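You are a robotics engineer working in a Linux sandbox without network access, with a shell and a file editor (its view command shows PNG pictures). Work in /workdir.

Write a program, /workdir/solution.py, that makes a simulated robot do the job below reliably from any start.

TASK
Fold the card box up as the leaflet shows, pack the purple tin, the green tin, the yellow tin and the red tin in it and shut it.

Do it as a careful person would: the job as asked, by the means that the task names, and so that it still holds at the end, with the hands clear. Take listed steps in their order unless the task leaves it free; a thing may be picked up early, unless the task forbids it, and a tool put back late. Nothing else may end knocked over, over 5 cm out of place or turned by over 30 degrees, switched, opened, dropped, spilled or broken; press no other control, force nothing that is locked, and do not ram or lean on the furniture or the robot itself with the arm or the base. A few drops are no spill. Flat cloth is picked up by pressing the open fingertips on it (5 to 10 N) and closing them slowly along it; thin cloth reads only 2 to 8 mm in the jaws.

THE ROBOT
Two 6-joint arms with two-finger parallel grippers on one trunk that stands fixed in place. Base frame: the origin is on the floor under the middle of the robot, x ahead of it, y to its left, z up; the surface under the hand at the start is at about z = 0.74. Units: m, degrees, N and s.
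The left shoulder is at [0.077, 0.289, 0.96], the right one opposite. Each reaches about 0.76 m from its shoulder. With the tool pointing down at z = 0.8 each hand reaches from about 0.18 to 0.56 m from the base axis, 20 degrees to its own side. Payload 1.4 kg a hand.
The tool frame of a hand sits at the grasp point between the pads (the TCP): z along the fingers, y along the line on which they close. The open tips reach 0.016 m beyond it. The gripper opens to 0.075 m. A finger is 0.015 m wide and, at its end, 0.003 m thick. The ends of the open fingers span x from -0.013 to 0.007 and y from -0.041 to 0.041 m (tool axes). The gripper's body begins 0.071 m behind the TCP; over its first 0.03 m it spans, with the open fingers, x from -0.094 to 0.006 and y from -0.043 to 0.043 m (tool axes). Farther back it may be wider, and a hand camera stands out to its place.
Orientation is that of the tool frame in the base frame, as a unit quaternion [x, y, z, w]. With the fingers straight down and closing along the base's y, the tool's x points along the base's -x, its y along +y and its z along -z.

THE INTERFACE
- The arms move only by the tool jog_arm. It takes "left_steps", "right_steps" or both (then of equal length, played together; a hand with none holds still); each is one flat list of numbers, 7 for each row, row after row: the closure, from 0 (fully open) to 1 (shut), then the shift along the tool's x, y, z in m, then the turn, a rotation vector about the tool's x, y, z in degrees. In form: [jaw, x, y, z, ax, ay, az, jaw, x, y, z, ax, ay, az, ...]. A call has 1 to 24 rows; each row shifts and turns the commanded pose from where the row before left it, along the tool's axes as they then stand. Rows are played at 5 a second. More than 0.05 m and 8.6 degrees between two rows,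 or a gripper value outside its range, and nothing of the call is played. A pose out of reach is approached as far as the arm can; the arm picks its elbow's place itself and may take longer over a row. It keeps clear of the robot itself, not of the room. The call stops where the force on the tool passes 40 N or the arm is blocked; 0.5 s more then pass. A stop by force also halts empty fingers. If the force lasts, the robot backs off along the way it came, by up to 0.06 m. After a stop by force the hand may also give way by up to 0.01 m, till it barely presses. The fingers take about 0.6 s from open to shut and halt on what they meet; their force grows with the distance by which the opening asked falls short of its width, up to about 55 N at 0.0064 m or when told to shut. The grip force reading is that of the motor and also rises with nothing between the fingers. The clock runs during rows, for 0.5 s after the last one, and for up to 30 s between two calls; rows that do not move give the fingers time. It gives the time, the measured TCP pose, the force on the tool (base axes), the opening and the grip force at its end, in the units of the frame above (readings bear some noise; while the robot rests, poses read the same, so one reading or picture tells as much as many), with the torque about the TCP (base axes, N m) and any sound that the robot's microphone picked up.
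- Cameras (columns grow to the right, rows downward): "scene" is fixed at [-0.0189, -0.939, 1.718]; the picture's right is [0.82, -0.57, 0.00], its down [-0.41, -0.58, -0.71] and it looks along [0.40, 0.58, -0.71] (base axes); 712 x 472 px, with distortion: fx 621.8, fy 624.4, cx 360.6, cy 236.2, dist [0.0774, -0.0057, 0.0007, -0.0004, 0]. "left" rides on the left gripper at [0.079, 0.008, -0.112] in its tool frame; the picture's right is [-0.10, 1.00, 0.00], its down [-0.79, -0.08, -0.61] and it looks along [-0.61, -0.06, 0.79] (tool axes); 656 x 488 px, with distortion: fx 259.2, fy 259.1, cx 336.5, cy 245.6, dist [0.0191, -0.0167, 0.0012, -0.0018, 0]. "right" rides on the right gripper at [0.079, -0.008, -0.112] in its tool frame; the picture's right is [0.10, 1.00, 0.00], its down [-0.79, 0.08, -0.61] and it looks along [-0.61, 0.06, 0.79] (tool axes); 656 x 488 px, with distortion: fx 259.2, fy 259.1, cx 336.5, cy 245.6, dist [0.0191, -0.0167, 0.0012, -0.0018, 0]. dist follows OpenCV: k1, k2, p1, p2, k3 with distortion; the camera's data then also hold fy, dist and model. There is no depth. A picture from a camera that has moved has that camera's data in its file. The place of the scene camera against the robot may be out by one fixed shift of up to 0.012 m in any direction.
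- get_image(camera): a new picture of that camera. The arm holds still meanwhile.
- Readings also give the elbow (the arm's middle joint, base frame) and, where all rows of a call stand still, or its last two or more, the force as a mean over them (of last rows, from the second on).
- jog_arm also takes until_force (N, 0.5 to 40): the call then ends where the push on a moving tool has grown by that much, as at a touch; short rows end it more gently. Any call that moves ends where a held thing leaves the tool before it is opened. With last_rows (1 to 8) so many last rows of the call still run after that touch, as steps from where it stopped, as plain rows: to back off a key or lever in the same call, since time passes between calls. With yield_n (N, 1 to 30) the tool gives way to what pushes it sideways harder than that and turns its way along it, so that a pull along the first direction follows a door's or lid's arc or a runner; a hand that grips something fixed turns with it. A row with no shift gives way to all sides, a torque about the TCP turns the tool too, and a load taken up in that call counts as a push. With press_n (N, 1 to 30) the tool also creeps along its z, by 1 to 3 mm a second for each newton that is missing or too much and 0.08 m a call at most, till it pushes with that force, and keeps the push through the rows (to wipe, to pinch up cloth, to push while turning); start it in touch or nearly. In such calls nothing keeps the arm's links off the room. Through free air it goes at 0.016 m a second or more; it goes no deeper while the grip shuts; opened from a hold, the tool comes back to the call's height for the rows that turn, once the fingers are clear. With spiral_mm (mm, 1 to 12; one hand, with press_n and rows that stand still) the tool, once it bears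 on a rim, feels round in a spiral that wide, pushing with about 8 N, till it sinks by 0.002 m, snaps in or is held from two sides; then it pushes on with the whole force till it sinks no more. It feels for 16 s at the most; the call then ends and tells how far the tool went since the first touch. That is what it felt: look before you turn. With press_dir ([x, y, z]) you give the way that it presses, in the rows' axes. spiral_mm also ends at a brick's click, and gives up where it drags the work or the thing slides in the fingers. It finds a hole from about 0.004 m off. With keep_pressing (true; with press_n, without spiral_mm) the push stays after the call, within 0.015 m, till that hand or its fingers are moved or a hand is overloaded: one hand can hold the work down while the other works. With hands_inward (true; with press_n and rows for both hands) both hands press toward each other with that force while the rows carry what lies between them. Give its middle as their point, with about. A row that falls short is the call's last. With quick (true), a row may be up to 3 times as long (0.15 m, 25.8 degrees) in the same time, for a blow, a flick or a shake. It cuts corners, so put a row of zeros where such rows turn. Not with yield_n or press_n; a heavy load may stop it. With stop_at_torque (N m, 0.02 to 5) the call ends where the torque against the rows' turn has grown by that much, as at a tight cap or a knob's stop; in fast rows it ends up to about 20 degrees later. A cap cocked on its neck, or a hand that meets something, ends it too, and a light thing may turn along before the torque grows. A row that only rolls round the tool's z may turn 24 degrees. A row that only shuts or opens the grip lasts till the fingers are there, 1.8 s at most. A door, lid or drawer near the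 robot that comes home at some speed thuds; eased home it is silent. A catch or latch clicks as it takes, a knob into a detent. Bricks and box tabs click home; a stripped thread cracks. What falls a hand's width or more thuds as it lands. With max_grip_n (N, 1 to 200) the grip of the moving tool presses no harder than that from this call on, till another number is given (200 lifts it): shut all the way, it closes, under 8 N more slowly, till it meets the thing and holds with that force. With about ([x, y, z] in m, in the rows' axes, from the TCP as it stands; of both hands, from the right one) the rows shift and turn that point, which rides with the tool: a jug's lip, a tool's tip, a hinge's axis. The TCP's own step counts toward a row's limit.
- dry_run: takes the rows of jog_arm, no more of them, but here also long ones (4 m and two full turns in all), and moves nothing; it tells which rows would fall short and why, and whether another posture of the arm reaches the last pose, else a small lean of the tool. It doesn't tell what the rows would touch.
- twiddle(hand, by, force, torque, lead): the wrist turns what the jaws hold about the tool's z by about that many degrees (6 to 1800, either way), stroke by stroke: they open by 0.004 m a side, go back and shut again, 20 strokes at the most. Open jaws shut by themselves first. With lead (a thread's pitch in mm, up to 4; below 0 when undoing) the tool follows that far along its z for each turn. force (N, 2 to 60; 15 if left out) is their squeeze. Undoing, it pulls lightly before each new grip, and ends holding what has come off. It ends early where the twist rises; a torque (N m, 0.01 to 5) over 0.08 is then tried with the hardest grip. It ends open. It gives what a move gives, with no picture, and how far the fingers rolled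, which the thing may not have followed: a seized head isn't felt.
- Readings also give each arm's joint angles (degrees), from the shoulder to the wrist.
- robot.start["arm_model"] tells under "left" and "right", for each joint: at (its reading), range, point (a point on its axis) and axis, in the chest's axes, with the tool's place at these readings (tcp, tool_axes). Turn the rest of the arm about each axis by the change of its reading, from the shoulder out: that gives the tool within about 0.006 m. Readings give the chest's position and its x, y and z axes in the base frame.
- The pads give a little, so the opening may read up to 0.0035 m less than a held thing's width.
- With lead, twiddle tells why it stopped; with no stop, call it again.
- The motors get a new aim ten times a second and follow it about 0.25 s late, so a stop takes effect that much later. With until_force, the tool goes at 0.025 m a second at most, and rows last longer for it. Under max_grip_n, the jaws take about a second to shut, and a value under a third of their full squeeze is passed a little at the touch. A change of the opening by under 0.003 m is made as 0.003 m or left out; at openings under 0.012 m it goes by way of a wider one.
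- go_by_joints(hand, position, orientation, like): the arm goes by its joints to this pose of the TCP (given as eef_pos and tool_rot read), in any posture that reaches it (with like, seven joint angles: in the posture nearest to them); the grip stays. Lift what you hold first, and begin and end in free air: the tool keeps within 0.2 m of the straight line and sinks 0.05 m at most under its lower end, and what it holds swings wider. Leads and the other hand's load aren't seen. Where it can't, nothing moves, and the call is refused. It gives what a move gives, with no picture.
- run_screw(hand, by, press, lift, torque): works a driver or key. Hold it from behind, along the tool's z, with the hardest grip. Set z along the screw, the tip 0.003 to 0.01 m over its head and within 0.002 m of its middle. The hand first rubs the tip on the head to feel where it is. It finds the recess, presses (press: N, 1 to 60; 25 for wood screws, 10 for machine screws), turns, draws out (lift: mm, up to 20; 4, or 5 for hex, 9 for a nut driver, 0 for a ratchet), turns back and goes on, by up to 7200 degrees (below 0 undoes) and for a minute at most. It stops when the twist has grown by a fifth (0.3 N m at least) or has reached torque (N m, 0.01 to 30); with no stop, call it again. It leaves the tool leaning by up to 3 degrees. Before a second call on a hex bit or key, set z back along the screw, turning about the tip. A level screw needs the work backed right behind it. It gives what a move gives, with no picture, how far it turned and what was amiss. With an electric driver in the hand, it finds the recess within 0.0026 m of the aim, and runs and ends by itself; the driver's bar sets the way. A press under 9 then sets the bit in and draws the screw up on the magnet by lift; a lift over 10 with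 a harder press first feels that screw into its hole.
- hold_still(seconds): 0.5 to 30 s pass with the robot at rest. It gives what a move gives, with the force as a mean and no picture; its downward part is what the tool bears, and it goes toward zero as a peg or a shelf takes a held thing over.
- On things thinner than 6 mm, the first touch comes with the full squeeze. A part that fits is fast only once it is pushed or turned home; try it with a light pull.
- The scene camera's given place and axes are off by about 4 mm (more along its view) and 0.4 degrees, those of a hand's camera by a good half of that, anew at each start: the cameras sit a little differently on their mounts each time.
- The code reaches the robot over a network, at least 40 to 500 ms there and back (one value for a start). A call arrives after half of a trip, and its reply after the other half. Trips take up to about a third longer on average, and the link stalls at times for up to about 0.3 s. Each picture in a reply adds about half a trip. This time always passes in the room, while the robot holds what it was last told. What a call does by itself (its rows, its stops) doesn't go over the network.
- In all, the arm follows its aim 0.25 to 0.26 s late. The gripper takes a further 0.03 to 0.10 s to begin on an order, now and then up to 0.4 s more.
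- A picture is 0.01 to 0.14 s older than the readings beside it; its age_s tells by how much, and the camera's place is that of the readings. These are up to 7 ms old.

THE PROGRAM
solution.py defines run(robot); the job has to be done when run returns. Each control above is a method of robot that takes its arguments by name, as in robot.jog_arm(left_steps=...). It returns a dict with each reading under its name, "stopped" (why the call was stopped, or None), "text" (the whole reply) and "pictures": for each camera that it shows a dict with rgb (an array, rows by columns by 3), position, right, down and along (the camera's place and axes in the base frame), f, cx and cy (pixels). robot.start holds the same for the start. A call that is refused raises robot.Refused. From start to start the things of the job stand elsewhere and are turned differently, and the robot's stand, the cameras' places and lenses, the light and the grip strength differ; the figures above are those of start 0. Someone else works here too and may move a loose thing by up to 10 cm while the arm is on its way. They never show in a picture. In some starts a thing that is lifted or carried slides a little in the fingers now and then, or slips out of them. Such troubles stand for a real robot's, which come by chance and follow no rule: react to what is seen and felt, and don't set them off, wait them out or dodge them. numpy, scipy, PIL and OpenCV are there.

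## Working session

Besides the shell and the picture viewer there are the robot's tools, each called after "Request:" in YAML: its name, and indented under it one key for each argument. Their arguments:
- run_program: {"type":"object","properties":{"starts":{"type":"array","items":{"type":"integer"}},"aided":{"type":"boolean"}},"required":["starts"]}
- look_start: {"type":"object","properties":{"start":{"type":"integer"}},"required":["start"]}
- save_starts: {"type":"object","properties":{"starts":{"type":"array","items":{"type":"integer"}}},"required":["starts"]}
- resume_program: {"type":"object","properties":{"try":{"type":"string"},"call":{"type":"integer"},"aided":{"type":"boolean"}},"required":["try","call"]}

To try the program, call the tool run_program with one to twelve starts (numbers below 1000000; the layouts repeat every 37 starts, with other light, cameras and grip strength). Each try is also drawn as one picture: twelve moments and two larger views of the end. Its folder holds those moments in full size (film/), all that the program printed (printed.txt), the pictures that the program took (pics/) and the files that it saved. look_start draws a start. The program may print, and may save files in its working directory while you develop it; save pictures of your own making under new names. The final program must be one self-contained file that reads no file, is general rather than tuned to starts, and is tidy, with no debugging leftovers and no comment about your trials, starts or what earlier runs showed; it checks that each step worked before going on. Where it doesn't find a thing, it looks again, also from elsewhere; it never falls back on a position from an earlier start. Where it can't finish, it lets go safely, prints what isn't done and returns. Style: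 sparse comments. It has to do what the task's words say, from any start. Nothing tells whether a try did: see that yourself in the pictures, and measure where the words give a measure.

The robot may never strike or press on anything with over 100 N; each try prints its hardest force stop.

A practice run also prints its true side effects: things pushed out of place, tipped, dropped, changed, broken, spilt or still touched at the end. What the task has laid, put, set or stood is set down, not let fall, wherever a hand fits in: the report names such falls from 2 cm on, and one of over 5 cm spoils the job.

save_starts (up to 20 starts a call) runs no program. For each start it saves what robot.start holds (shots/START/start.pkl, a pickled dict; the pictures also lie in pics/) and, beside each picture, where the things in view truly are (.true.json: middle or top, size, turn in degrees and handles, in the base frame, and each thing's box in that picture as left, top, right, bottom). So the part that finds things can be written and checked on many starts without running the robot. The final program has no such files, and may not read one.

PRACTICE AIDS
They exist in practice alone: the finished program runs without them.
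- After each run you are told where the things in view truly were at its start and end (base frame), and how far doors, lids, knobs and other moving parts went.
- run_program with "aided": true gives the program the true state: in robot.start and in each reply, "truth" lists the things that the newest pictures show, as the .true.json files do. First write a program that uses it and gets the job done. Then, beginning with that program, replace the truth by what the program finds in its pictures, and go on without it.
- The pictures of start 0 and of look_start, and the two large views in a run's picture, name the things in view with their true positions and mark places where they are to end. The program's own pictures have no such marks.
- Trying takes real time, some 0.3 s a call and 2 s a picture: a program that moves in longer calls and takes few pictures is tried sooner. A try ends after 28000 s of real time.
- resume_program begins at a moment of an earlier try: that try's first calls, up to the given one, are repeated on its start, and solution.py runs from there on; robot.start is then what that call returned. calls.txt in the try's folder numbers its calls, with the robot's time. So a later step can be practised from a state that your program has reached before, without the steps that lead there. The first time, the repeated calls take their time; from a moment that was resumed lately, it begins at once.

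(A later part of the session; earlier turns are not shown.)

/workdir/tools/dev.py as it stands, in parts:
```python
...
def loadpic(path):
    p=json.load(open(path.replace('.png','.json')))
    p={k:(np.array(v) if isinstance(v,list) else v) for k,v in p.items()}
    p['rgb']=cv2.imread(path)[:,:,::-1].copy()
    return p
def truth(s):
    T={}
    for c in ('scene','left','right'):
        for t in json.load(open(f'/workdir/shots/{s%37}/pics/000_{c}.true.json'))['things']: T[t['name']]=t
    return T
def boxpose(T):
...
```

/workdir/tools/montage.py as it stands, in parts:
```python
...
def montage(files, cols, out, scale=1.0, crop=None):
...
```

```bash
cd /workdir && cat src/f_lid.py src/x_exp.py tools/mk.sh tools/mock.py tools/dev.py tools/montage.py; cat tmp/r.py
```

```text
LID = ('back', 'lid', 'tuck', 'near wing', 'far wing')


class Job(Job):
    def tipped(self, angle):
        G = self.box.crease('back')
        return Box(G @ ry(angle) @ inv(G) @ self.box.pose, self.box.angles | {'back': angle})

    def fold_back(self):
        """The right hand pins the lid while a left fingertip tips the tray up onto its back wall."""
        hand, arm = 'left', self.arms['left']
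        angles = np.r_[0, 0, 0, np.linspace(0, 93, 21)]
        off = np.r_[14, 6, 0, np.zeros(21)]
        push = np.r_[0, 0, 2, np.full(21, 4.0)]
        trays = self.tipped(angles).pose
        v, roll, first, last, cant = grid([-30, 0, 30], [-180, -135, -90, -45, 0], [25, 35, 45], [0, 20, 40], [-30, -15, 0, 15, 30])
        R = self.box.pose @ rx(-(first + (last - first) * angles / 90)) @ ry(cant) @ rz(roll) @ DOWN
        R[..., :3, 3] = (trays @ shift(v, WALL + 5 + off, 36))[..., :3, 3]
        poses, force = placed(R, TIP), along(trays, 0, -push, 0)
        key = [0, 3, 8, 13, 18, 23]
        work = Task(hand, poses[:, key], abs(cant) / 100 + abs(v) / 200 + abs(first - 45) / 100 + abs(last - 20) / 200 + abs(roll + 90) / 400,
                    dict(width=0, force=force[key], box=self.tipped(angles[key]), touch=ROLL))
        i, pose = self.pair(work, self.holds('right', [-20, 0, 20], [-235, -210, -185], 20, self.tipped(90)), 'fold the back wall')
        print('  v', v[i], 'roll', roll[i], 'tilt', first[i], last[i], 'cant', cant[i])
        steps = [Step(T, 0, f) for T, f in zip(poses[i], force)]

        def log(k, step, bias):
            if k % 4 == 2 or k < 0:
                self.picture('scene'); B = inv(self.box.pose); print('  ', k, apply(B @ step.pose, TIP).round(), apply(B @ arm.pose, TIP).round(), (B[:3, :3] @ arm.force).round(), state(self))

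        self.go(hand, shift(z=35) @ steps[0].pose, 0)
        self.hold('right', pose, 20)
        self.move(hand, steps[0].pose)
        bias = self.follow(hand, steps, 2, log)
        self.play(hand, [step._replace(force=step.force * k / 12) for k, step in list(enumerate(steps[11:]))[::-1]])
        self.move(hand, shift(*along(trays[11], 0, 25, 0)) @ steps[11].pose)
        log(-1, steps[11], bias)
        self.let_go('right', 130)
        over = poses[i, 3:15][::-1].copy()
        over[:, :3, 3] += along(trays[3:15][::-1], 0, -8, 26)
        self.move(hand, shift(z=40) @ arm.goal)
        self.move(hand, over[0])
        self.play(hand, [Step(T) for T in over])
        log(-3, steps[3], bias)
        self.let_go(hand, 40)
        self.box.angles['back'] = 28

    def shut(self):
        """A right fingertip sweeps the lid over. The left hand straddles the front wall, and its inner finger steers the tuck flap in."""
        left, right, rest = self.arms['left'], self.arms['right'], self.box.angles['back']
        # The back wall's and the lid's angles, the fingertip's place along the lid, its distance from it and its push.
        way = np.array([(rest, 0, 205, 42, 0), (rest, 0, 160, 34, 0), (50, 3, 135, 12, 0.5), (68, 6, 115, 2, 1), (84, 10, 100, 1, 1.5),
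                        (90, 28, 100, 1, 2), (90, 47, 100, 0, 2), (90, 63, 105, 0, 2), (90, 72, 105, 0, 4), (90, 84, 105, 0, 5), (90, 91, 105, 0, 8)])
        stage = np.arange(0, len(way) - 0.9, 0.25)
        back, lid, r, off, push = (np.interp(stage, np.arange(len(way)), column) for column in way.T)
        box = self.box.but(dict(back=back, lid=lid))
        F = box.panel('lid')
        v, roll, first, last, cant = grid([-20, 0, 20], [0, 90, 180], [22, 30, 38], [8, 16, 24], [-24, -12, 0, 12, 24])
        R = self.box.pose @ rx(first + (last - first) * np.clip(stage - 4, 0, 3) / 3) @ ry(cant) @ rz(roll) @ DOWN
        R[..., :3, 3] = (F @ shift(v, -137.7 - r, -off - 2 * (stage < 6)))[..., :3, 3]
        poses, force = placed(R, TIP), along(F, 0, 0, push) * np.where(stage[:, None] > 6.5, [0, 0, 1], 1)
        key = np.arange(0, len(stage), 4)
        work = Task('right', poses[:, key], abs(cant) / 100 + abs(v) / 200 + (38 - first) / 60 + last / 100,
                    dict(width=0, force=force[key], box=box.pick((slice(None), key)), touch=('lid', 'tuck')))
        tilt = np.r_[np.linspace(55, 15, 9), 23, 31, 38]
        gape = (10 + 12 * sin(tilt)) / cos(tilt) + 2
        u, facing, lean = grid([-20, 0, 20], [0, 180], [-24, -12, 0, 12, 24])
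        pad = -(cos(facing) * gape / 2)[..., None] * [0, 1, 0] + [0, 0, 4]
        horn = placed(self.box.pose @ shift(u, 78, 54) @ rx(-tilt) @ ry(lean) @ rz(facing) @ DOWN, pad)
        hold = Task('left', horn[:, [0, 4, 8]], abs(u) / 100 + abs(lean) / 60, dict(width=gape[[0, 4, 8]], touch=ROLL))
        i, pose = self.pair(work, hold, 'shut the lid')
        j = np.argmin(abs(horn[:, 0] - pose).sum((1, 2)))
        print('  v', v[i], 'roll', roll[i], 'tilt', first[i], last[i], 'cant', cant[i], 'L', u[j], facing[j], lean[j])
        steps = [Step(T, 0, f) for T, f in zip(poses[i], force)]
        horn = [Step(T, g, np.array([0, 0, -6 * sin(t)]), p) for T, g, t, p in zip(horn[j], gape, tilt, pad[j])]

        def log(k, step, bias, arm=right):
            if k % 8 == 6 or k < 0 or arm is left:
                self.picture('left'); B = inv(self.box.pose); print('  ', arm.hand, k, apply(B @ step.pose, step.point).round(), apply(B @ arm.pose, step.point).round(), (B[:3, :3] @ arm.force).round(), state(self), self.heard)

        self.heard = ''
        self.go('right', steps[0].pose, 0)
        self.go('left', shift(z=45) @ pose, gape[0] + 16)
        self.move('left', shift(z=6) @ pose, pace=10)
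        self.play('left', horn[:1] * 4); log(0, horn[0], 0, left)
        self.busy |= set(HANDS)
        self.follow('right', steps[:29] + steps[28:29], 2, log); log(-1, steps[28], 0)
        checkpoint(self, 'swept')
        self.follow('left', horn[1:9] + horn[8:9] * 2, 2, lambda *a: log(*a, left))
        self.follow('right', steps[29:33] + steps[32:33] * 2, 2, lambda k, *a: log(-k - 2, *a))
        for n in range(3):
            self.play('left', [horn[9 + n]] * 2)
            self.play('right', [steps[34 + n]] * 3); log(-10 - n, steps[34 + n], 0)
        self.move('left', horn[-1].pose @ shift(z=-45), pace=8); log(-20, steps[36], 0)
        self.follow('right', steps[37:] + steps[-1:] * 2, 2, lambda k, *a: log(-k - 30, *a))
        checkpoint(self, 'pressed')
        self.let_go('right', 100); log(-1, steps[-1], 0)
        self.call('hold_still', seconds=10); log(-1, steps[-1], 0)

    def carry(self, hand, B):
        """Slides the tray to the pose B by its front wall."""
        trays = np.array([self.box.pose, B])
        v, facing, cant = grid([-45, -20, 0, 20, 45], [0, 180], np.arange(-30, 46, 7.5))
        poses = trays @ placed(shift(v, 83.3, 30) @ ry(-cant) @ rz(facing) @ DOWN, TIP)
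        poses = poses[self.choose(hand, poses, 25, abs(cant) / 100 + abs(v) / 150, 'slide the tray', box=Box(trays, self.box.angles), touch=ROLL)]
        self.go(hand, shift(z=45) @ poses[0], 40)
        self.move(hand, poses[0])
        self.play(hand, [Step(poses[0], 0)] * 6, max_grip_n=20)
        self.move(hand, poses[1], pace=12, rest=2)
        self.box.pose = B
        self.play(hand, [Step(poses[1], 35)] * 4, max_grip_n=200)
        self.let_go(hand, 45)

    def fold_flap(self, name, most):
        """The right hand starts a flap and sweeps it over while the left one pins the panel that it hangs on."""
        hand, arm, length, parent = 'right', self.arms['right'], LENGTHS[name], PANELS[name].parent
        touch = (name, parent) + tuple(ear for ear, panel in PANELS.items() if panel.parent == name)
        s = np.sign(PANELS[name].hinge[0])
        if self.box.angles[name] < 8:
            self.pry(hand, self.box.crease(name) @ shift(z=-CARD / 2), length, touch, [-20, 0, 20])
            self.box.angles[name] = 19
            cheat(self)
        rest, high = self.box.angles[name], 0.6 * length

        def face(angle, r=length):
            return np.array([r * cos(angle) + 1.5 * sin(angle), 1.5 + r * sin(angle) - 1.5 * cos(angle)])

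        low = np.clip(face(rest)[1] - 16, 2, high)
        under = face(rest)[1] - low
        way = [(face(rest)[0] + 12, low, 0, 0)] + [(face(rest)[0] + 1, low, push, 0) for push in (1, 3, 4.5)]
        way += [(*(face(a) + [2, -under]), 5, 0) for a in np.arange(rest + 6, 75, 6) if face(a)[1] - under < high]
        way += [(u, high, 5, 0) for u in np.arange(way[-1][0] - 7, -0.05 * length, -7)]
        way += [(*face(a, min(0.74 * length, high / sin(a))), 5.5 * sin(a), -6 * cos(a)) for a in np.linspace(106, most, 2 + int((most - 106) / 10))]
        way = np.array(way)
        G = self.box.crease(name) @ shift(z=-CARD / 2)
        spots = s * np.array([-50, -30, -10]) if parent == 'base' else s * np.array([-25, -5, 15, 30]) if s else [-30, 0, 30]
        v, facing, lean, cant, wide = grid(spots, [-1, 1], [-15, -8, -3, 3, 10], [-20, -10, 0, 10, 20], [0, 1])
        R = ry(-lean) @ rx(cant) @ rz(90 * facing) @ DOWN
        u, z, push, down = way[[0, 3, np.argmin(abs(way[:, 0] - 8)), -1]].T
        gape = wide * np.interp(u, (-30, 0, 35), (14, 35, GAPE))
        nose = toe(G @ R) + (facing * np.where(wide, -gape / 2, 3))[..., None] * [0, 1, 0]
        conditions = dict(width=gape, force=along(G, -push, 0, -down), point=nose, touch=touch, box=self.box.but({name: np.array([rest, rest, 80, most])}))
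        cost = abs(cant) / 100 + (lean + 15) / 60 - 0.15 * wide + 9 * wide * (low - GAPE * sin(lean) < 6)
        work = Task(hand, placed(G @ shift(u, v, z) @ R, nose), cost, conditions)
        if parent == 'base':
            hold = self.holds(OTHER[hand], s * np.array([-30, -10, 10]), [-10, 15, 40, 60], 25)
        else:
            hold = self.holds(OTHER[hand], [-25, 0, 25], [-200, -180, -160], 25)
        spot = apply(inv(G) @ hold.poses[:, 0], TIP)
        i, pose = self.pair(work, hold, 'fold the ' + name, lambda a, b: abs(v[a] - spot[b, 1]) / 200 - spot[b, 0] / 400)
        print('  v', v[i], 'facing', facing[i], 'lean', lean[i], 'cant', cant[i], 'wide', wide[i])
        R, nose, v, facing, wide = R[i, 0], nose[i, 0], v[i, 0], facing[i, 0], wide[i, 0]

        def at(u, z, push=0, down=0):
            gape = wide * np.interp(u, (-30, 0, 35), (14, 35, GAPE))
            point = np.array([nose[0], facing * (-gape / 2 if wide else 3), nose[2]])
            return Step(placed(G @ shift(u, v, z) @ R, point), gape, along(G, -push, 0, -down), point)

        def log(k, step, bias):
            if k % 6 == 0 or k < 0:
                self.picture(hand); print('  ', k, apply(inv(G) @ step.pose, step.point).round(), apply(inv(G) @ arm.pose, step.point).round(), (G[:3, :3].T @ arm.force).round(), state(self))

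        self.go(hand, at(way[0, 0], low + 30).pose, wide * GAPE)
        self.hold(OTHER[hand], pose, 25, along(G, 2, 0, 0))
        steps = [at(*row) for row in way]
        self.play(hand, [at(way[0, 0], low + 12)] + steps[:5])
        bias = self.follow(hand, steps[5:] + steps[-1:] * 2, 2, log)
        log(-1, steps[-1], bias)
        self.play(hand, [at(*row[:2], 0.4 * row[2]) for row in way[:3:-1] if row[0] < 8] + [at(15, high + 3), at(25, 45), at(25, 70)])
        self.let_go(OTHER[hand])
        self.box.angles[name] = 0.58 * most
        log(-2, steps[-1], bias)

    def pack(self, name, x, y):
        """Sets a tin down in the tray."""
        place = self.tins.pop(name)
        ends = np.array([shift(*place) @ rz(atan(self.box.pose[1, 0], self.box.pose[0, 0])), self.box.pose @ shift(x, y, CARD)])
        roll, tilt, spin = grid(np.arange(-180, 180, 15), [-24, -12, 0, 12, 24], np.arange(-90, 91, 30))
        R = rz(roll + spin * np.array([1, 0])) @ shift(z=9) @ ry(tilt) @ DOWN
        poses, best = ends @ placed(R, TIP), None
        cost = abs(tilt) / 80 + abs(spin) / 400
        scores = {hand: merit(self.rate(hand, poses, np.array([GAPE, 62])), cost[:, 0]) for hand in HANDS}
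        hand = max(HANDS, key=lambda hand: scores[hand].max())
        i = self.choose(hand, poses, np.array([GAPE, 62]), cost, 'pack the ' + name)
        arm, (start, end) = self.arms[hand], poses[i]
        print('  roll', roll[i], 'tilt', tilt[i], 'spin', spin[i])
        self.go(hand, shift(z=50) @ start, GAPE)
        self.move(hand, start, pace=12, rest=3)
        self.play(hand, [Step(start, 0)] * 7, max_grip_n=20)
        before = arm.force[2]
        self.move(hand, shift(z=80) @ start, pace=20, rest=3)
        print('  held', arm.width, arm.squeeze, before, arm.force)
        self.go(hand, shift(z=70) @ end)
        self.land(hand, end)
        self.play(hand, [Step(arm.goal, 62)] * 4, max_grip_n=200)
        self.move(hand, shift(z=70) @ end, pace=15, rest=0)
        self.tins[name] = apply(self.box.pose, [x, y, CARD])


import pickle, os, time
NAMES = {'card box ' + k: v for k, v in {'front wall': 'front', 'wall top': 'top', 'inner wall': 'inner', 'back wall': 'back', 'lid': 'lid', 'tuck flap': 'tuck'}.items()}
for _a, _b in (('right', 'near'), ('left', 'far')):
    for _c, _d in (('side', 'side'), ('front ear', 'front ear'), ('back ear', 'back ear'), ('lid wing', 'wing')):
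        NAMES[f'card box {_a} {_c}'] = f'{_b} {_d}'
def _note(g, reply):
    g.truth = reply.get('truth') or []
    if not hasattr(g, 'ta'): g.ta = {}; g.tbox = None; g.ttins = {}
    g.fresh = set()
    for t in g.truth:
        n = t['name']
        if 'now' in t:
            k = NAMES.get(n, 'tuck' if 'flap' in n else n); g.ta[k] = t['now']; g.fresh.add(k)
        elif n.endswith(' tin'): g.ttins[n] = np.array(t['centre']) * 1000 - [0, 0, 10]
        elif n == 'card box':
            c = np.array(t['centre']) * 1000; yaw = t['yaw'] - 180; num = den = 0
            for u in g.truth:
                k = NAMES.get(u['name'])
                if k in PANELS and PANELS[k].parent == 'base':
                    m = PANELS[k].hinge; d = np.array(u['pivot'][:2]) * 1000 - c[:2]
                    num += m[0] * d[1] - m[1] * d[0]; den += m[0] * d[0] + m[1] * d[1]
            if den > 10000 and t['tilt'] < 3: yaw = (atan(num, den) + ((yaw + 180) % 360 - 180)) / 2
            g.tbox = shift(c[0], c[1], TABLE) @ rz(yaw); g.ttilt = t['tilt']; g.tz = c[2]
Rig.note = _note
def state(g):
    D = inv(g.box.pose) @ g.gauge @ g.tbox; hide = getattr(g, 'hide', ())
    D = inv(g.box.pose) @ g.gauge @ g.tbox
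    return 'box d(%.0f %.0f %.1f) t%s ' % (D[0, 3], D[1, 3], atan(D[1, 0], D[0, 0]), g.ttilt) + ' '.join(
        '%s%s%.0f' % (''.join(w[0] for w in k.split()) if ' ' in k else k, '=' if k in g.fresh else '~', v) for k, v in g.ta.items() if abs(v) > 0.7 and k not in hide and (k in g.fresh or abs(v) > 10))
def cheat(g, cam='scene'):
    g.picture(cam); s = state(g)
    g.box = Box(flatten(g.gauge @ g.tbox), {k: v for k, v in g.ta.items() if k in PANELS})
    g.tins = {k: apply(g.gauge, v) for k, v in g.ttins.items()}
    return s
def checkpoint(g, name):
    d = {k: v for k, v in g.__dict__.items() if k != 'robot'}
    d.update(arms={h: a.__dict__ for h, a in g.arms.items()}, box=g.box.__dict__, fixtures={k: tuple(v) for k, v in g.fixtures.items()})
    pickle.dump(d, open(name + '.pkl', 'wb')); print('checkpoint', name, 'call', g.calls)
def restore(robot, path, cls=None):
    d = pickle.load(open('/workdir/runs/' + path, 'rb')); cls = cls or Job
    g = cls.__new__(cls); g.__dict__.update(d); g.robot = robot
    for h in HANDS:
        a = Arm.__new__(Arm); a.__dict__.update(d['arms'][h]); g.arms[h] = a
    g.__dict__.setdefault('busy', set()); g.__dict__.setdefault('laden', set())
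    g.box = Box(**d['box']); g.fixtures = {k: Solid(*v) for k, v in d['fixtures'].items()} | FIXTURES
    g.fixtures['rack'] = Solid(shift(372, g.__dict__.get('y0', -68) - 378 - 200, 1000), np.array([600, 200, 500]), 0)
    return g
def leaflet(x, y, yaw=-3):
    return Solid(shift(x, y, TABLE) @ rz(yaw) @ ry(20) @ shift(40, 0, 140), np.array([40, 210, 141]), 0)
def begin(robot, cls=None):
    g = (cls or Job)(robot); g.note(robot.start); g.gauge = np.eye(4); g.box = Box(g.tbox); cheat(g)
    g.fixtures['leaflet'] = leaflet(g.box.pose[0, 3] + 175, g.box.pose[1, 3])
    g.y0 = g.box.pose[1, 3]; g.fixtures['rack'] = Solid(shift(372, g.y0 - 378 - 200, 1000), np.array([600, 200, 500]), 0)
    for h in ('right', 'left'):
        g.park(OTHER[h]); s = -SIDE[h]
        for p, R in (([0, -20 * s, 170], ori(0, 10, 30 * s)), ([0, -20 * s, 120], ori(70 * s, 25, 70 * s)), ([-20, -30 * s, 60], ori(100 * s, 10, 0)),
                     ([0, -10 * s, 70], ori(40 * s, 35, 90 * s)), ([20, -40 * s, 140], ori(-10 * s, 25, 0)), ([10, -60 * s, 60], ori(-50 * s, 15, 60 * s))):
            g.go(h, g.box.pose @ shift(*p) @ R @ shift(*-TIP)); f = g.survey(h)
    g.gauge = g.box.pose @ inv(g.tbox)
    print('gauge', untwist(inv(g.tbox) @ g.box.pose).round(1), [a.cal[:6].round(1) for a in g.arms.values()], [a.sag.round(2) for a in g.arms.values()])
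    return g
def local(g, h):
    a = g.arms[h]; f = fit_flat(g.picture(h), inv(a.camera(a.links)) @ g.box.pose)
    return (a.camera(a.links) @ f[0], f[1]) if f else (None, 0)
def why(g, hand, poses, width, force=None, point=TIP, box=None, touch=(), top=2, ease=0):
    arm = g.arms[hand]; q, slack = arm.solve(poses); pushed = q if force is None else arm.loaded(q, force, point)
    parts = {'j%d' % (j + 1): np.minimum(np.minimum(q, pushed) - LOWEST, HIGHEST - np.maximum(q, pushed))[..., j] / 8 for j in range(6)}
    parts['reach'] = np.minimum(slack, np.minimum(q, pushed)[..., 2] - FORE_BEND - 12) / 10
    c = arm.balls(q, np.broadcast_to(width, slack.shape)); need = np.minimum(0.2 * FROM_TIP, 20)
    for name, solid in (g.fixtures | {n: tin_solid(p) for n, p in g.tins.items()} | (box or g.box).solids()).items():
        gap = distance(solid, c) - RADII
        parts[name] = (np.where(ON_FINGER, np.inf, gap / need) if name in touch else np.where(FROM_TIP > 15, gap / need, np.inf) if name == 'table' else gap / (need + 4)).min(-1)
    parts['trunk'] = (distance(BOARD, balls(hand, pushed, np.broadcast_to(width, slack.shape))) - RADII - 7).min(-1) / 12
    tot = np.min([v.min(-1) for v in parts.values()], 0)
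    for i in np.argsort(-tot)[:top]:
        print('  why', hand, i, ' '.join('%s[%d]=%.2f' % (k, v[i].argmin(), v[i].min()) for k, v in sorted(parts.items(), key=lambda kv: kv[1][i].min())[:3]))
_rate = Rig.rate
def _rate2(g, hand, poses, width, **k):
    s = _rate(g, hand, poses, width, **k)
    if s.max() < getattr(g, 'explain', 0.3) and len(s) > 2: why(g, hand, poses, width, **k)
    return s
Rig.rate = _rate2
#!/bin/bash
cd /workdir; cat src/[a-w]_*.py src/x_exp.py "$@" > solution.py; python3 -m py_compile solution.py
"""Kinematic stand-in: python3 tools/mock.py START [ckpt]"""
import sys, os, json, pickle, numpy as np
sys.path.insert(0,'/workdir'); sys.path.insert(0,'/workdir/tools')
import solution as S
from dev import truth
from scipy.spatial.transform import Rotation as Rot
class Mock:
    class Refused(Exception): pass
    def __init__(s,n):
        s.start=pickle.load(open(f'/workdir/shots/{n}/start.pkl','rb')); s.start['truth']=list(truth(n).values())
        s.T={h:S.tool_pose(s.start,h) for h in S.HANDS}; s.w={h:0.075 for h in S.HANDS}; s.rows=0
    def reply(s):
        r=dict(s.start); r['stopped']=None; r['text']=''
        for h in S.HANDS:
            r[h+'_eef_pos']=(s.T[h][:3,3]/1000).tolist(); r[h+'_tool_rot']=Rot.from_matrix(s.T[h][:3,:3]).as_quat().tolist(); r[h+'_grip_width']=s.w[h]
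        return r
    def jog_arm(s,**a):
        for h in S.HANDS:
            R=np.reshape(a.get(h+'_steps',[]),(-1,7)); assert len(R)<=24; s.rows+=len(R)
            for r in R:
                assert 0<=r[0]<=1 and np.linalg.norm(r[1:4])<=0.05 and np.linalg.norm(r[4:])<=8.6,r
                s.T[h]=s.T[h]@S.twist(np.r_[r[1:4]*1000,r[4:]]); s.w[h]=0.075*(1-r[0])
        return s.reply()
    def hold_still(s,seconds): return s.reply()
    def get_image(s,camera): return {'pictures':s.start['pictures'],'truth':s.start['truth']}
if __name__=='__main__':
    os.makedirs('/workdir/tmp/mock',exist_ok=True); os.chdir('/workdir/tmp/mock')
    m=Mock(int(sys.argv[1]) if len(sys.argv)>1 else 1)
    if hasattr(S,'fit_flat'): S.fit_flat=lambda *a,**k: None
    old=S.restore
    def restore(robot,path,cls=None):
        g=old(robot,path,cls); m.T={h:a.command for h,a in g.arms.items()}; return g
    S.restore=restore; S.Rig.land=lambda s,h,p,pt=None:(s.move(h,p),0)[1]
    S.cheat=lambda g,cam='scene':''
    S.run(m); print('rows',m.rows)
import json, numpy as np, cv2, pickle
from scipy.spatial.transform import Rotation as Rot
def loadpic(path):
    p=json.load(open(path.replace('.png','.json')))
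    p={k:(np.array(v) if isinstance(v,list) else v) for k,v in p.items()}
    p['rgb']=cv2.imread(path)[:,:,::-1].copy()
    return p
def truth(s):
    T={}
    for c in ('scene','left','right'):
        for t in json.load(open(f'/workdir/shots/{s%37}/pics/000_{c}.true.json'))['things']: T[t['name']]=t
    return T
def boxpose(T):
    b=T['card box']; c=np.array(b['centre']); a=np.radians(b['yaw']-180)
    num=0;den=0
    for n,m in (('card box inner wall',(0,169.5)),('card box back wall',(0,-112.3)),('card box lid',(0,-219.4)),('card box right front ear',(-112.1,112.2)),('card box right back ear',(-112.1,-112.2)),('card box front wall',(0,112.3)),('card box right side',(-112.2,0)),('card box left side',(112.2,0))):
        if n in T:
            d=(np.array(T[n]['centre'])-c)[:2]*1000
            num+=m[0]*d[1]-m[1]*d[0]; den+=m[0]*d[0]+m[1]*d[1]
    a=np.arctan2(num,den)
    return c,a
def K(p): return np.array([[p['f'],0,p['cx']],[0,p['fy'],p['cy']],[0,0,1.]])
def proj(p,P,R=None,t=None):
    R=np.array([p['right'],p['down'],p['along']]) if R is None else R
    t=p['position'] if t is None else t
    X=(np.asarray(P,float).reshape(-1,3)-t)@R.T
    return cv2.projectPoints(X,np.zeros(3),np.zeros(3),K(p),np.array(p['dist'],float))[0][:,0]
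import sys, cv2, numpy as np
def montage(files, cols, out, scale=1.0, crop=None):
    ims=[]
    for f in files:
        im=cv2.imread(f) if isinstance(f,str) else f
        if crop: im=im[crop[1]:crop[3],crop[0]:crop[2]]
        im=cv2.resize(im,None,fx=scale,fy=scale,interpolation=cv2.INTER_AREA if scale<1 else cv2.INTER_CUBIC)
        if isinstance(f,str):
            cv2.putText(im,f[-26:],(3,12),0,0.4,(0,255,255),1)
        ims.append(im)
    h=max(i.shape[0] for i in ims); w=max(i.shape[1] for i in ims)
    rows=(len(ims)+cols-1)//cols
    M=np.zeros((rows*h,cols*w,3),np.uint8)
    for k,i in enumerate(ims):
        M[k//cols*h:k//cols*h+i.shape[0],k%cols*w:k%cols*w+i.shape[1]]=i
    cv2.imwrite(out,M)
if __name__=='__main__':
    montage(sys.argv[4:],int(sys.argv[2]),sys.argv[1],float(sys.argv[3]))
def run(robot):
    g=restore(robot,'067_start1/moved.pkl'); g.explain=0.3; g.hide=ROLL+('near side','far side','near back ear','far back ear','near wing','far wing')
    g.box.angles['back']=max(g.box.angles['back'],18); g.box.angles['lid']=0
    g.shut()
```

```bash
cd /workdir; ls runs/066_start1 | head; ls runs/066_start1/pics | wc -l; ls runs/066_start1/pics | head -5; cat runs/066_start1/pics/$(ls runs/066_start1/pics | grep json | head -1); echo; for r in 041 045 052 053 060 063 066 068; do echo $r $(ls runs/${r}_start1/pics | grep -c left.png) $(ls runs/${r}_start1/pics | grep -c right.png); done
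```

```text
back.pkl
calls.txt
film
film.png
moved.pkl
packed.pkl
pics
pressed.pkl
printed.txt
solution.py
86
479_scene.json
479_scene.png
482_right.json
482_right.png
490_scene.json
{"position": [-0.2216, -0.8364, 1.6584], "right": [0.8527, -0.5225, 0.0], "down": [-0.3369, -0.5498, -0.7643], "along": [0.3993, 0.6517, -0.6448], "f": 621.8, "cx": 360.6, "cy": 236.2, "fy": 624.4, "dist": [0.0774, -0.0057, 0.0007, -0.0004, 0], "model": "radial", "age_s": 0.089}
041 6 15
045 0 12
052 0 6
053 0 16
060 0 17
063 0 0
066 20 6
068 22 0
```

```bash
cd /workdir && python3 - <<'E'
import glob,sys
sys.path.insert(0,'tools')
from montage import montage
f=[]
for r,c,i in (('041','left',3),('041','right',-1),('052','right',-1),('053','right',-1),('060','right',8),('068','left',-1)):
    l=sorted(glob.glob(f'runs/{r}_start1/pics/*{c}.png')); f.append(l[i])
montage(f,3,'tmp/m.png',0.8)
E
```

```text
(no output)
```

View /workdir/tmp/m.png

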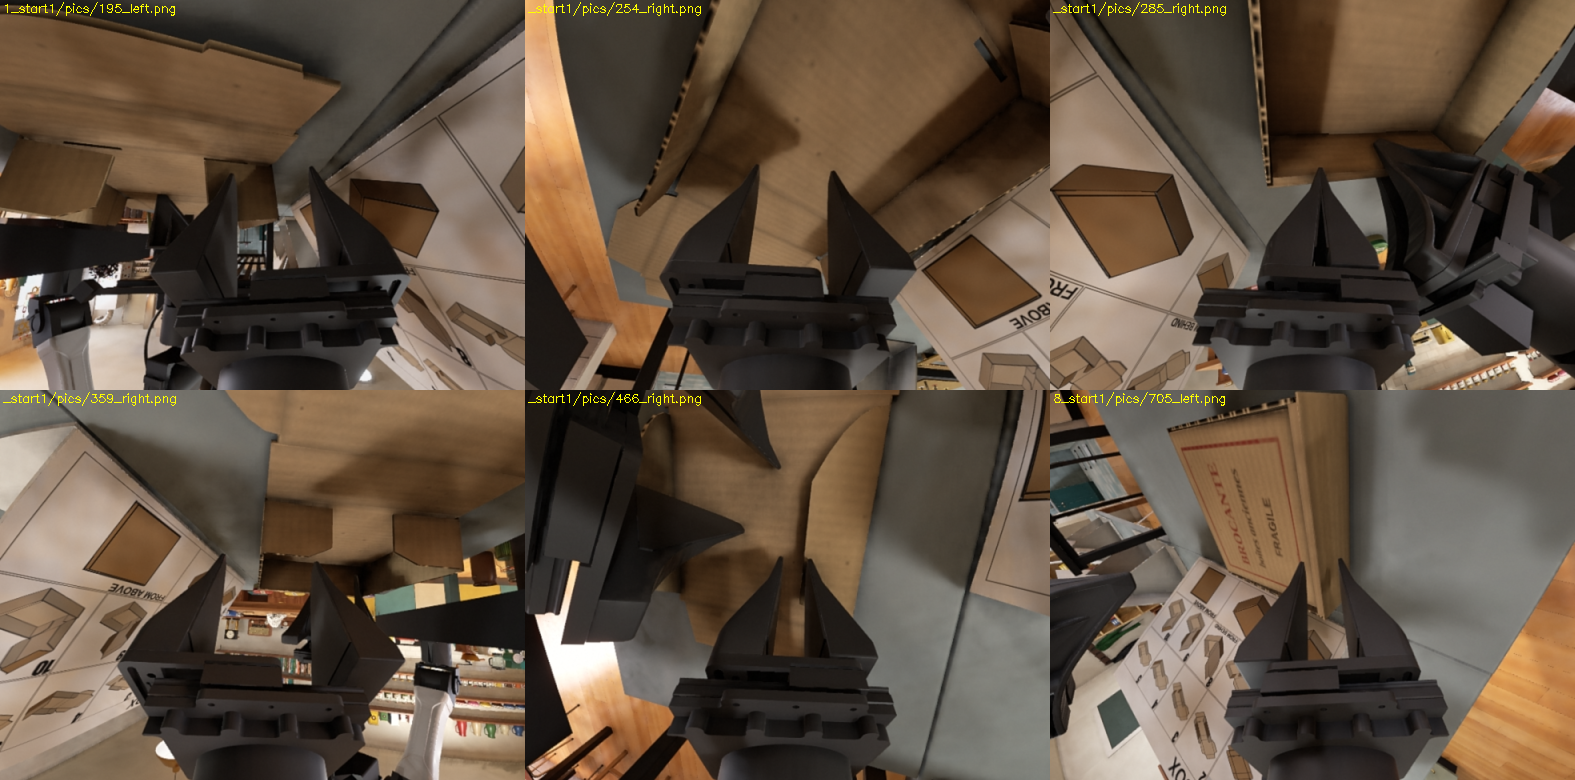

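```bash
cd /workdir && cat tmp/top.py | head -40; python3 - <<'E'
import sys; sys.path.insert(0,'tools')
from dev import *
for s in range(37):
    T=truth(s); c,a=boxpose(T); L=[t for n,t in T.items() if 'leaf' in n or 'instr' in n]
    tins=[np.array(T[n+' tin']['centre'][:2])*1000-c[:2]*1000 if n+' tin' in T else None for n in ('purple','green','yellow','red')]
    print(s,(c[:2]*1000).round().astype(int),int(np.degrees(a)),[((np.array(l['centre'][:2])-c[:2])*1000).round().astype(int).tolist()+[l['yaw']] for l in L],' '.join('-' if t is None else '%d,%d'%tuple(t) for t in tins))
E
```

```text
import sys; sys.path.insert(0,'tools')
from dev import *; from montage import montage
ims=[]
for s in range(37):
    p=loadpic(f'shots/{s}/pics/000_scene.png'); T=truth(s); c,a=boxpose(T)
    xs=np.arange(0.85,0.0,-0.0045); ys=np.arange(0.45,-0.7,-0.0045)
    P=np.stack(list(np.meshgrid(xs,ys,indexing='ij'))+[np.full((len(xs),len(ys)),0.74)],-1)
    uv=proj(p,P).reshape(len(xs),len(ys),2).astype(np.float32)
    im=cv2.remap(p['rgb'][:,:,::-1].copy(),uv[...,0],uv[...,1],cv2.INTER_LINEAR)
    for x in (0.2,0.4,0.6): cv2.line(im,(0,int((0.85-x)/0.0045)),(12,int((0.85-x)/0.0045)),(0,255,0),1)
    cv2.putText(im,'%d: %d %d %d'%(s,c[0]*1000,c[1]*1000,np.degrees(a)),(3,12),0,0.45,(0,255,255),1)
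    ims.append(im)
montage(ims[:36],6,'tmp/m.png')
0 [ 478 -191] -8 [] -87,259 11,244 101,259 194,214
1 [372 -68] -9 [] -125,312 -28,337 50,311 137,297
2 [325 -47] 10 [] -104,257 -11,290 83,299 164,308
3 [ 369 -141] 4 [] -134,320 -34,267 52,268 135,294
4 [363  25] -3 [] -82,251 120,251 7,234 207,259
5 [ 301 -160] -5 [] -82,320 26,316 123,315 222,233
6 [ 404 -185] -18 [] -131,191 -9,245 76,212 162,176
7 [437   1] -1 [] -108,220 -8,240 86,247 178,260
8 [342 -68] -23 [] -128,264 -34,268 84,276 157,277
9 [ 436 -162] 0 [] -151,274 -53,320 29,282 122,323
10 [ 465 -159] 18 [] -72,324 9,298 109,310 209,294
11 [ 396 -121] 11 [] -112,299 -33,321 65,333 168,306
12 [255 -97] -8 [[325, 24, -93.0]] -45,262 36,287 124,301 212,301
13 [ 387 -195] -7 [] -77,264 50,291 159,225 179,324
14 [420 -63] -3 [] -85,285 21,239 106,247 192,277
15 [500 -54] -1 [] -154,170 -28,264 -186,265 102,258
16 [389 -22] -12 [] -113,278 -6,256 81,249 180,289
17 [355 -48] -20 [] -101,330 4,309 -84,223 170,294
18 [ 310 -141] -29 [] -23,295 83,269 178,199 208,310
19 [ 428 -162] -10 [] -78,308 8,320 97,306 194,305
20 [ 366 -117] 4 [] -118,202 63,291 -27,253 144,250
21 [358 -96] -21 [] -77,234 43,303 130,257 215,227
22 [ 450 -247] -9 [] -115,307 69,286 -135,219 171,253
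23 [ 419 -160] 1 [] -79,268 90,318 93,231 198,264
24 [ 415 -230] -24 [] -105,221 10,258 116,269 209,257
25 [ 421 -101] -2 [] -164,250 -48,235 62,240 152,278
26 [ 433 -105] -9 [] -122,285 9,303 102,280 180,287
27 [ 420 -230] -9 [] -134,296 -47,263 52,258 153,314
28 [ 336 -103] -2 [] -67,238 47,313 139,279 234,309
29 [ 426 -138] -1 [] -177,189 -90,247 16,232 112,267
30 [ 422 -243] 11 [] -138,254 -42,291 35,264 145,312
31 [ 394 -138] -12 [] -114,319 -21,291 -110,201 112,300
32 [ 412 -102] 0 [] -113,283 -141,184 -6,237 89,247
33 [ 469 -107] 10 [] -76,277 13,300 111,287 200,308
34 [ 316 -121] 4 [] -82,247 19,288 107,282 202,231
35 [ 425 -126] 0 [] -103,214 -15,248 87,269 199,200
36 [275 -42] -1 [] -44,276 56,275 152,266 250,345
```

```bash
cd /workdir && cat > tmp/top2.py <<'E'
import sys; sys.path.insert(0,'tools')
from dev import *; from montage import montage
ims=[]
for s in (12,36,4,7,18,22,30,15,10,0,1,5):
    p=loadpic(f'shots/{s}/pics/000_scene.png'); T=truth(s); c,a=boxpose(T)
    im=p['rgb'][:,:,::-1].copy()
    cv2.putText(im,'%d: %d %d %d'%(s,c[0]*1000,c[1]*1000,np.degrees(a)),(3,20),0,0.8,(0,255,255),2)
    ims.append(im)
montage(ims,4,'tmp/m.png',0.62)
E
python3 tmp/top2.py
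```

```text
(no output)
```

View /workdir/tmp/m.png

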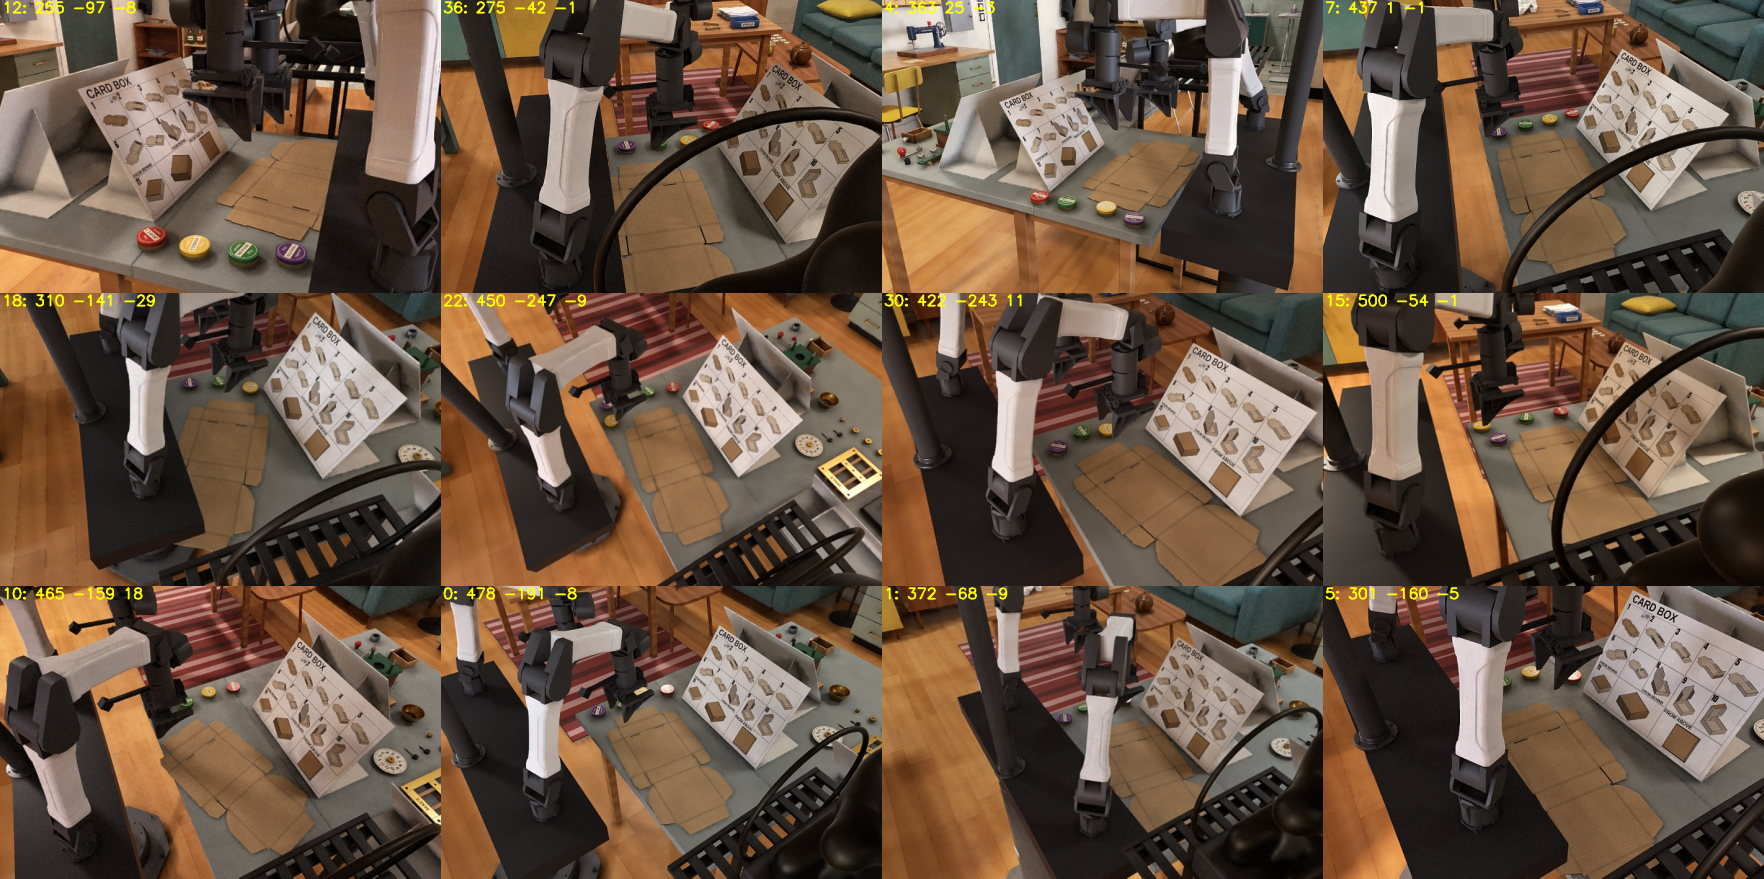

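```bash
cd /workdir && python3 - <<'E'
import sys; sys.path.insert(0,'tools')
from montage import montage
montage([f'shots/{s}/pics/000_{c}.png' for s in (12,4,22,15,10,18) for c in ('left','right')],4,'tmp/m.png',0.62)
E
```

```text
(no output)
```

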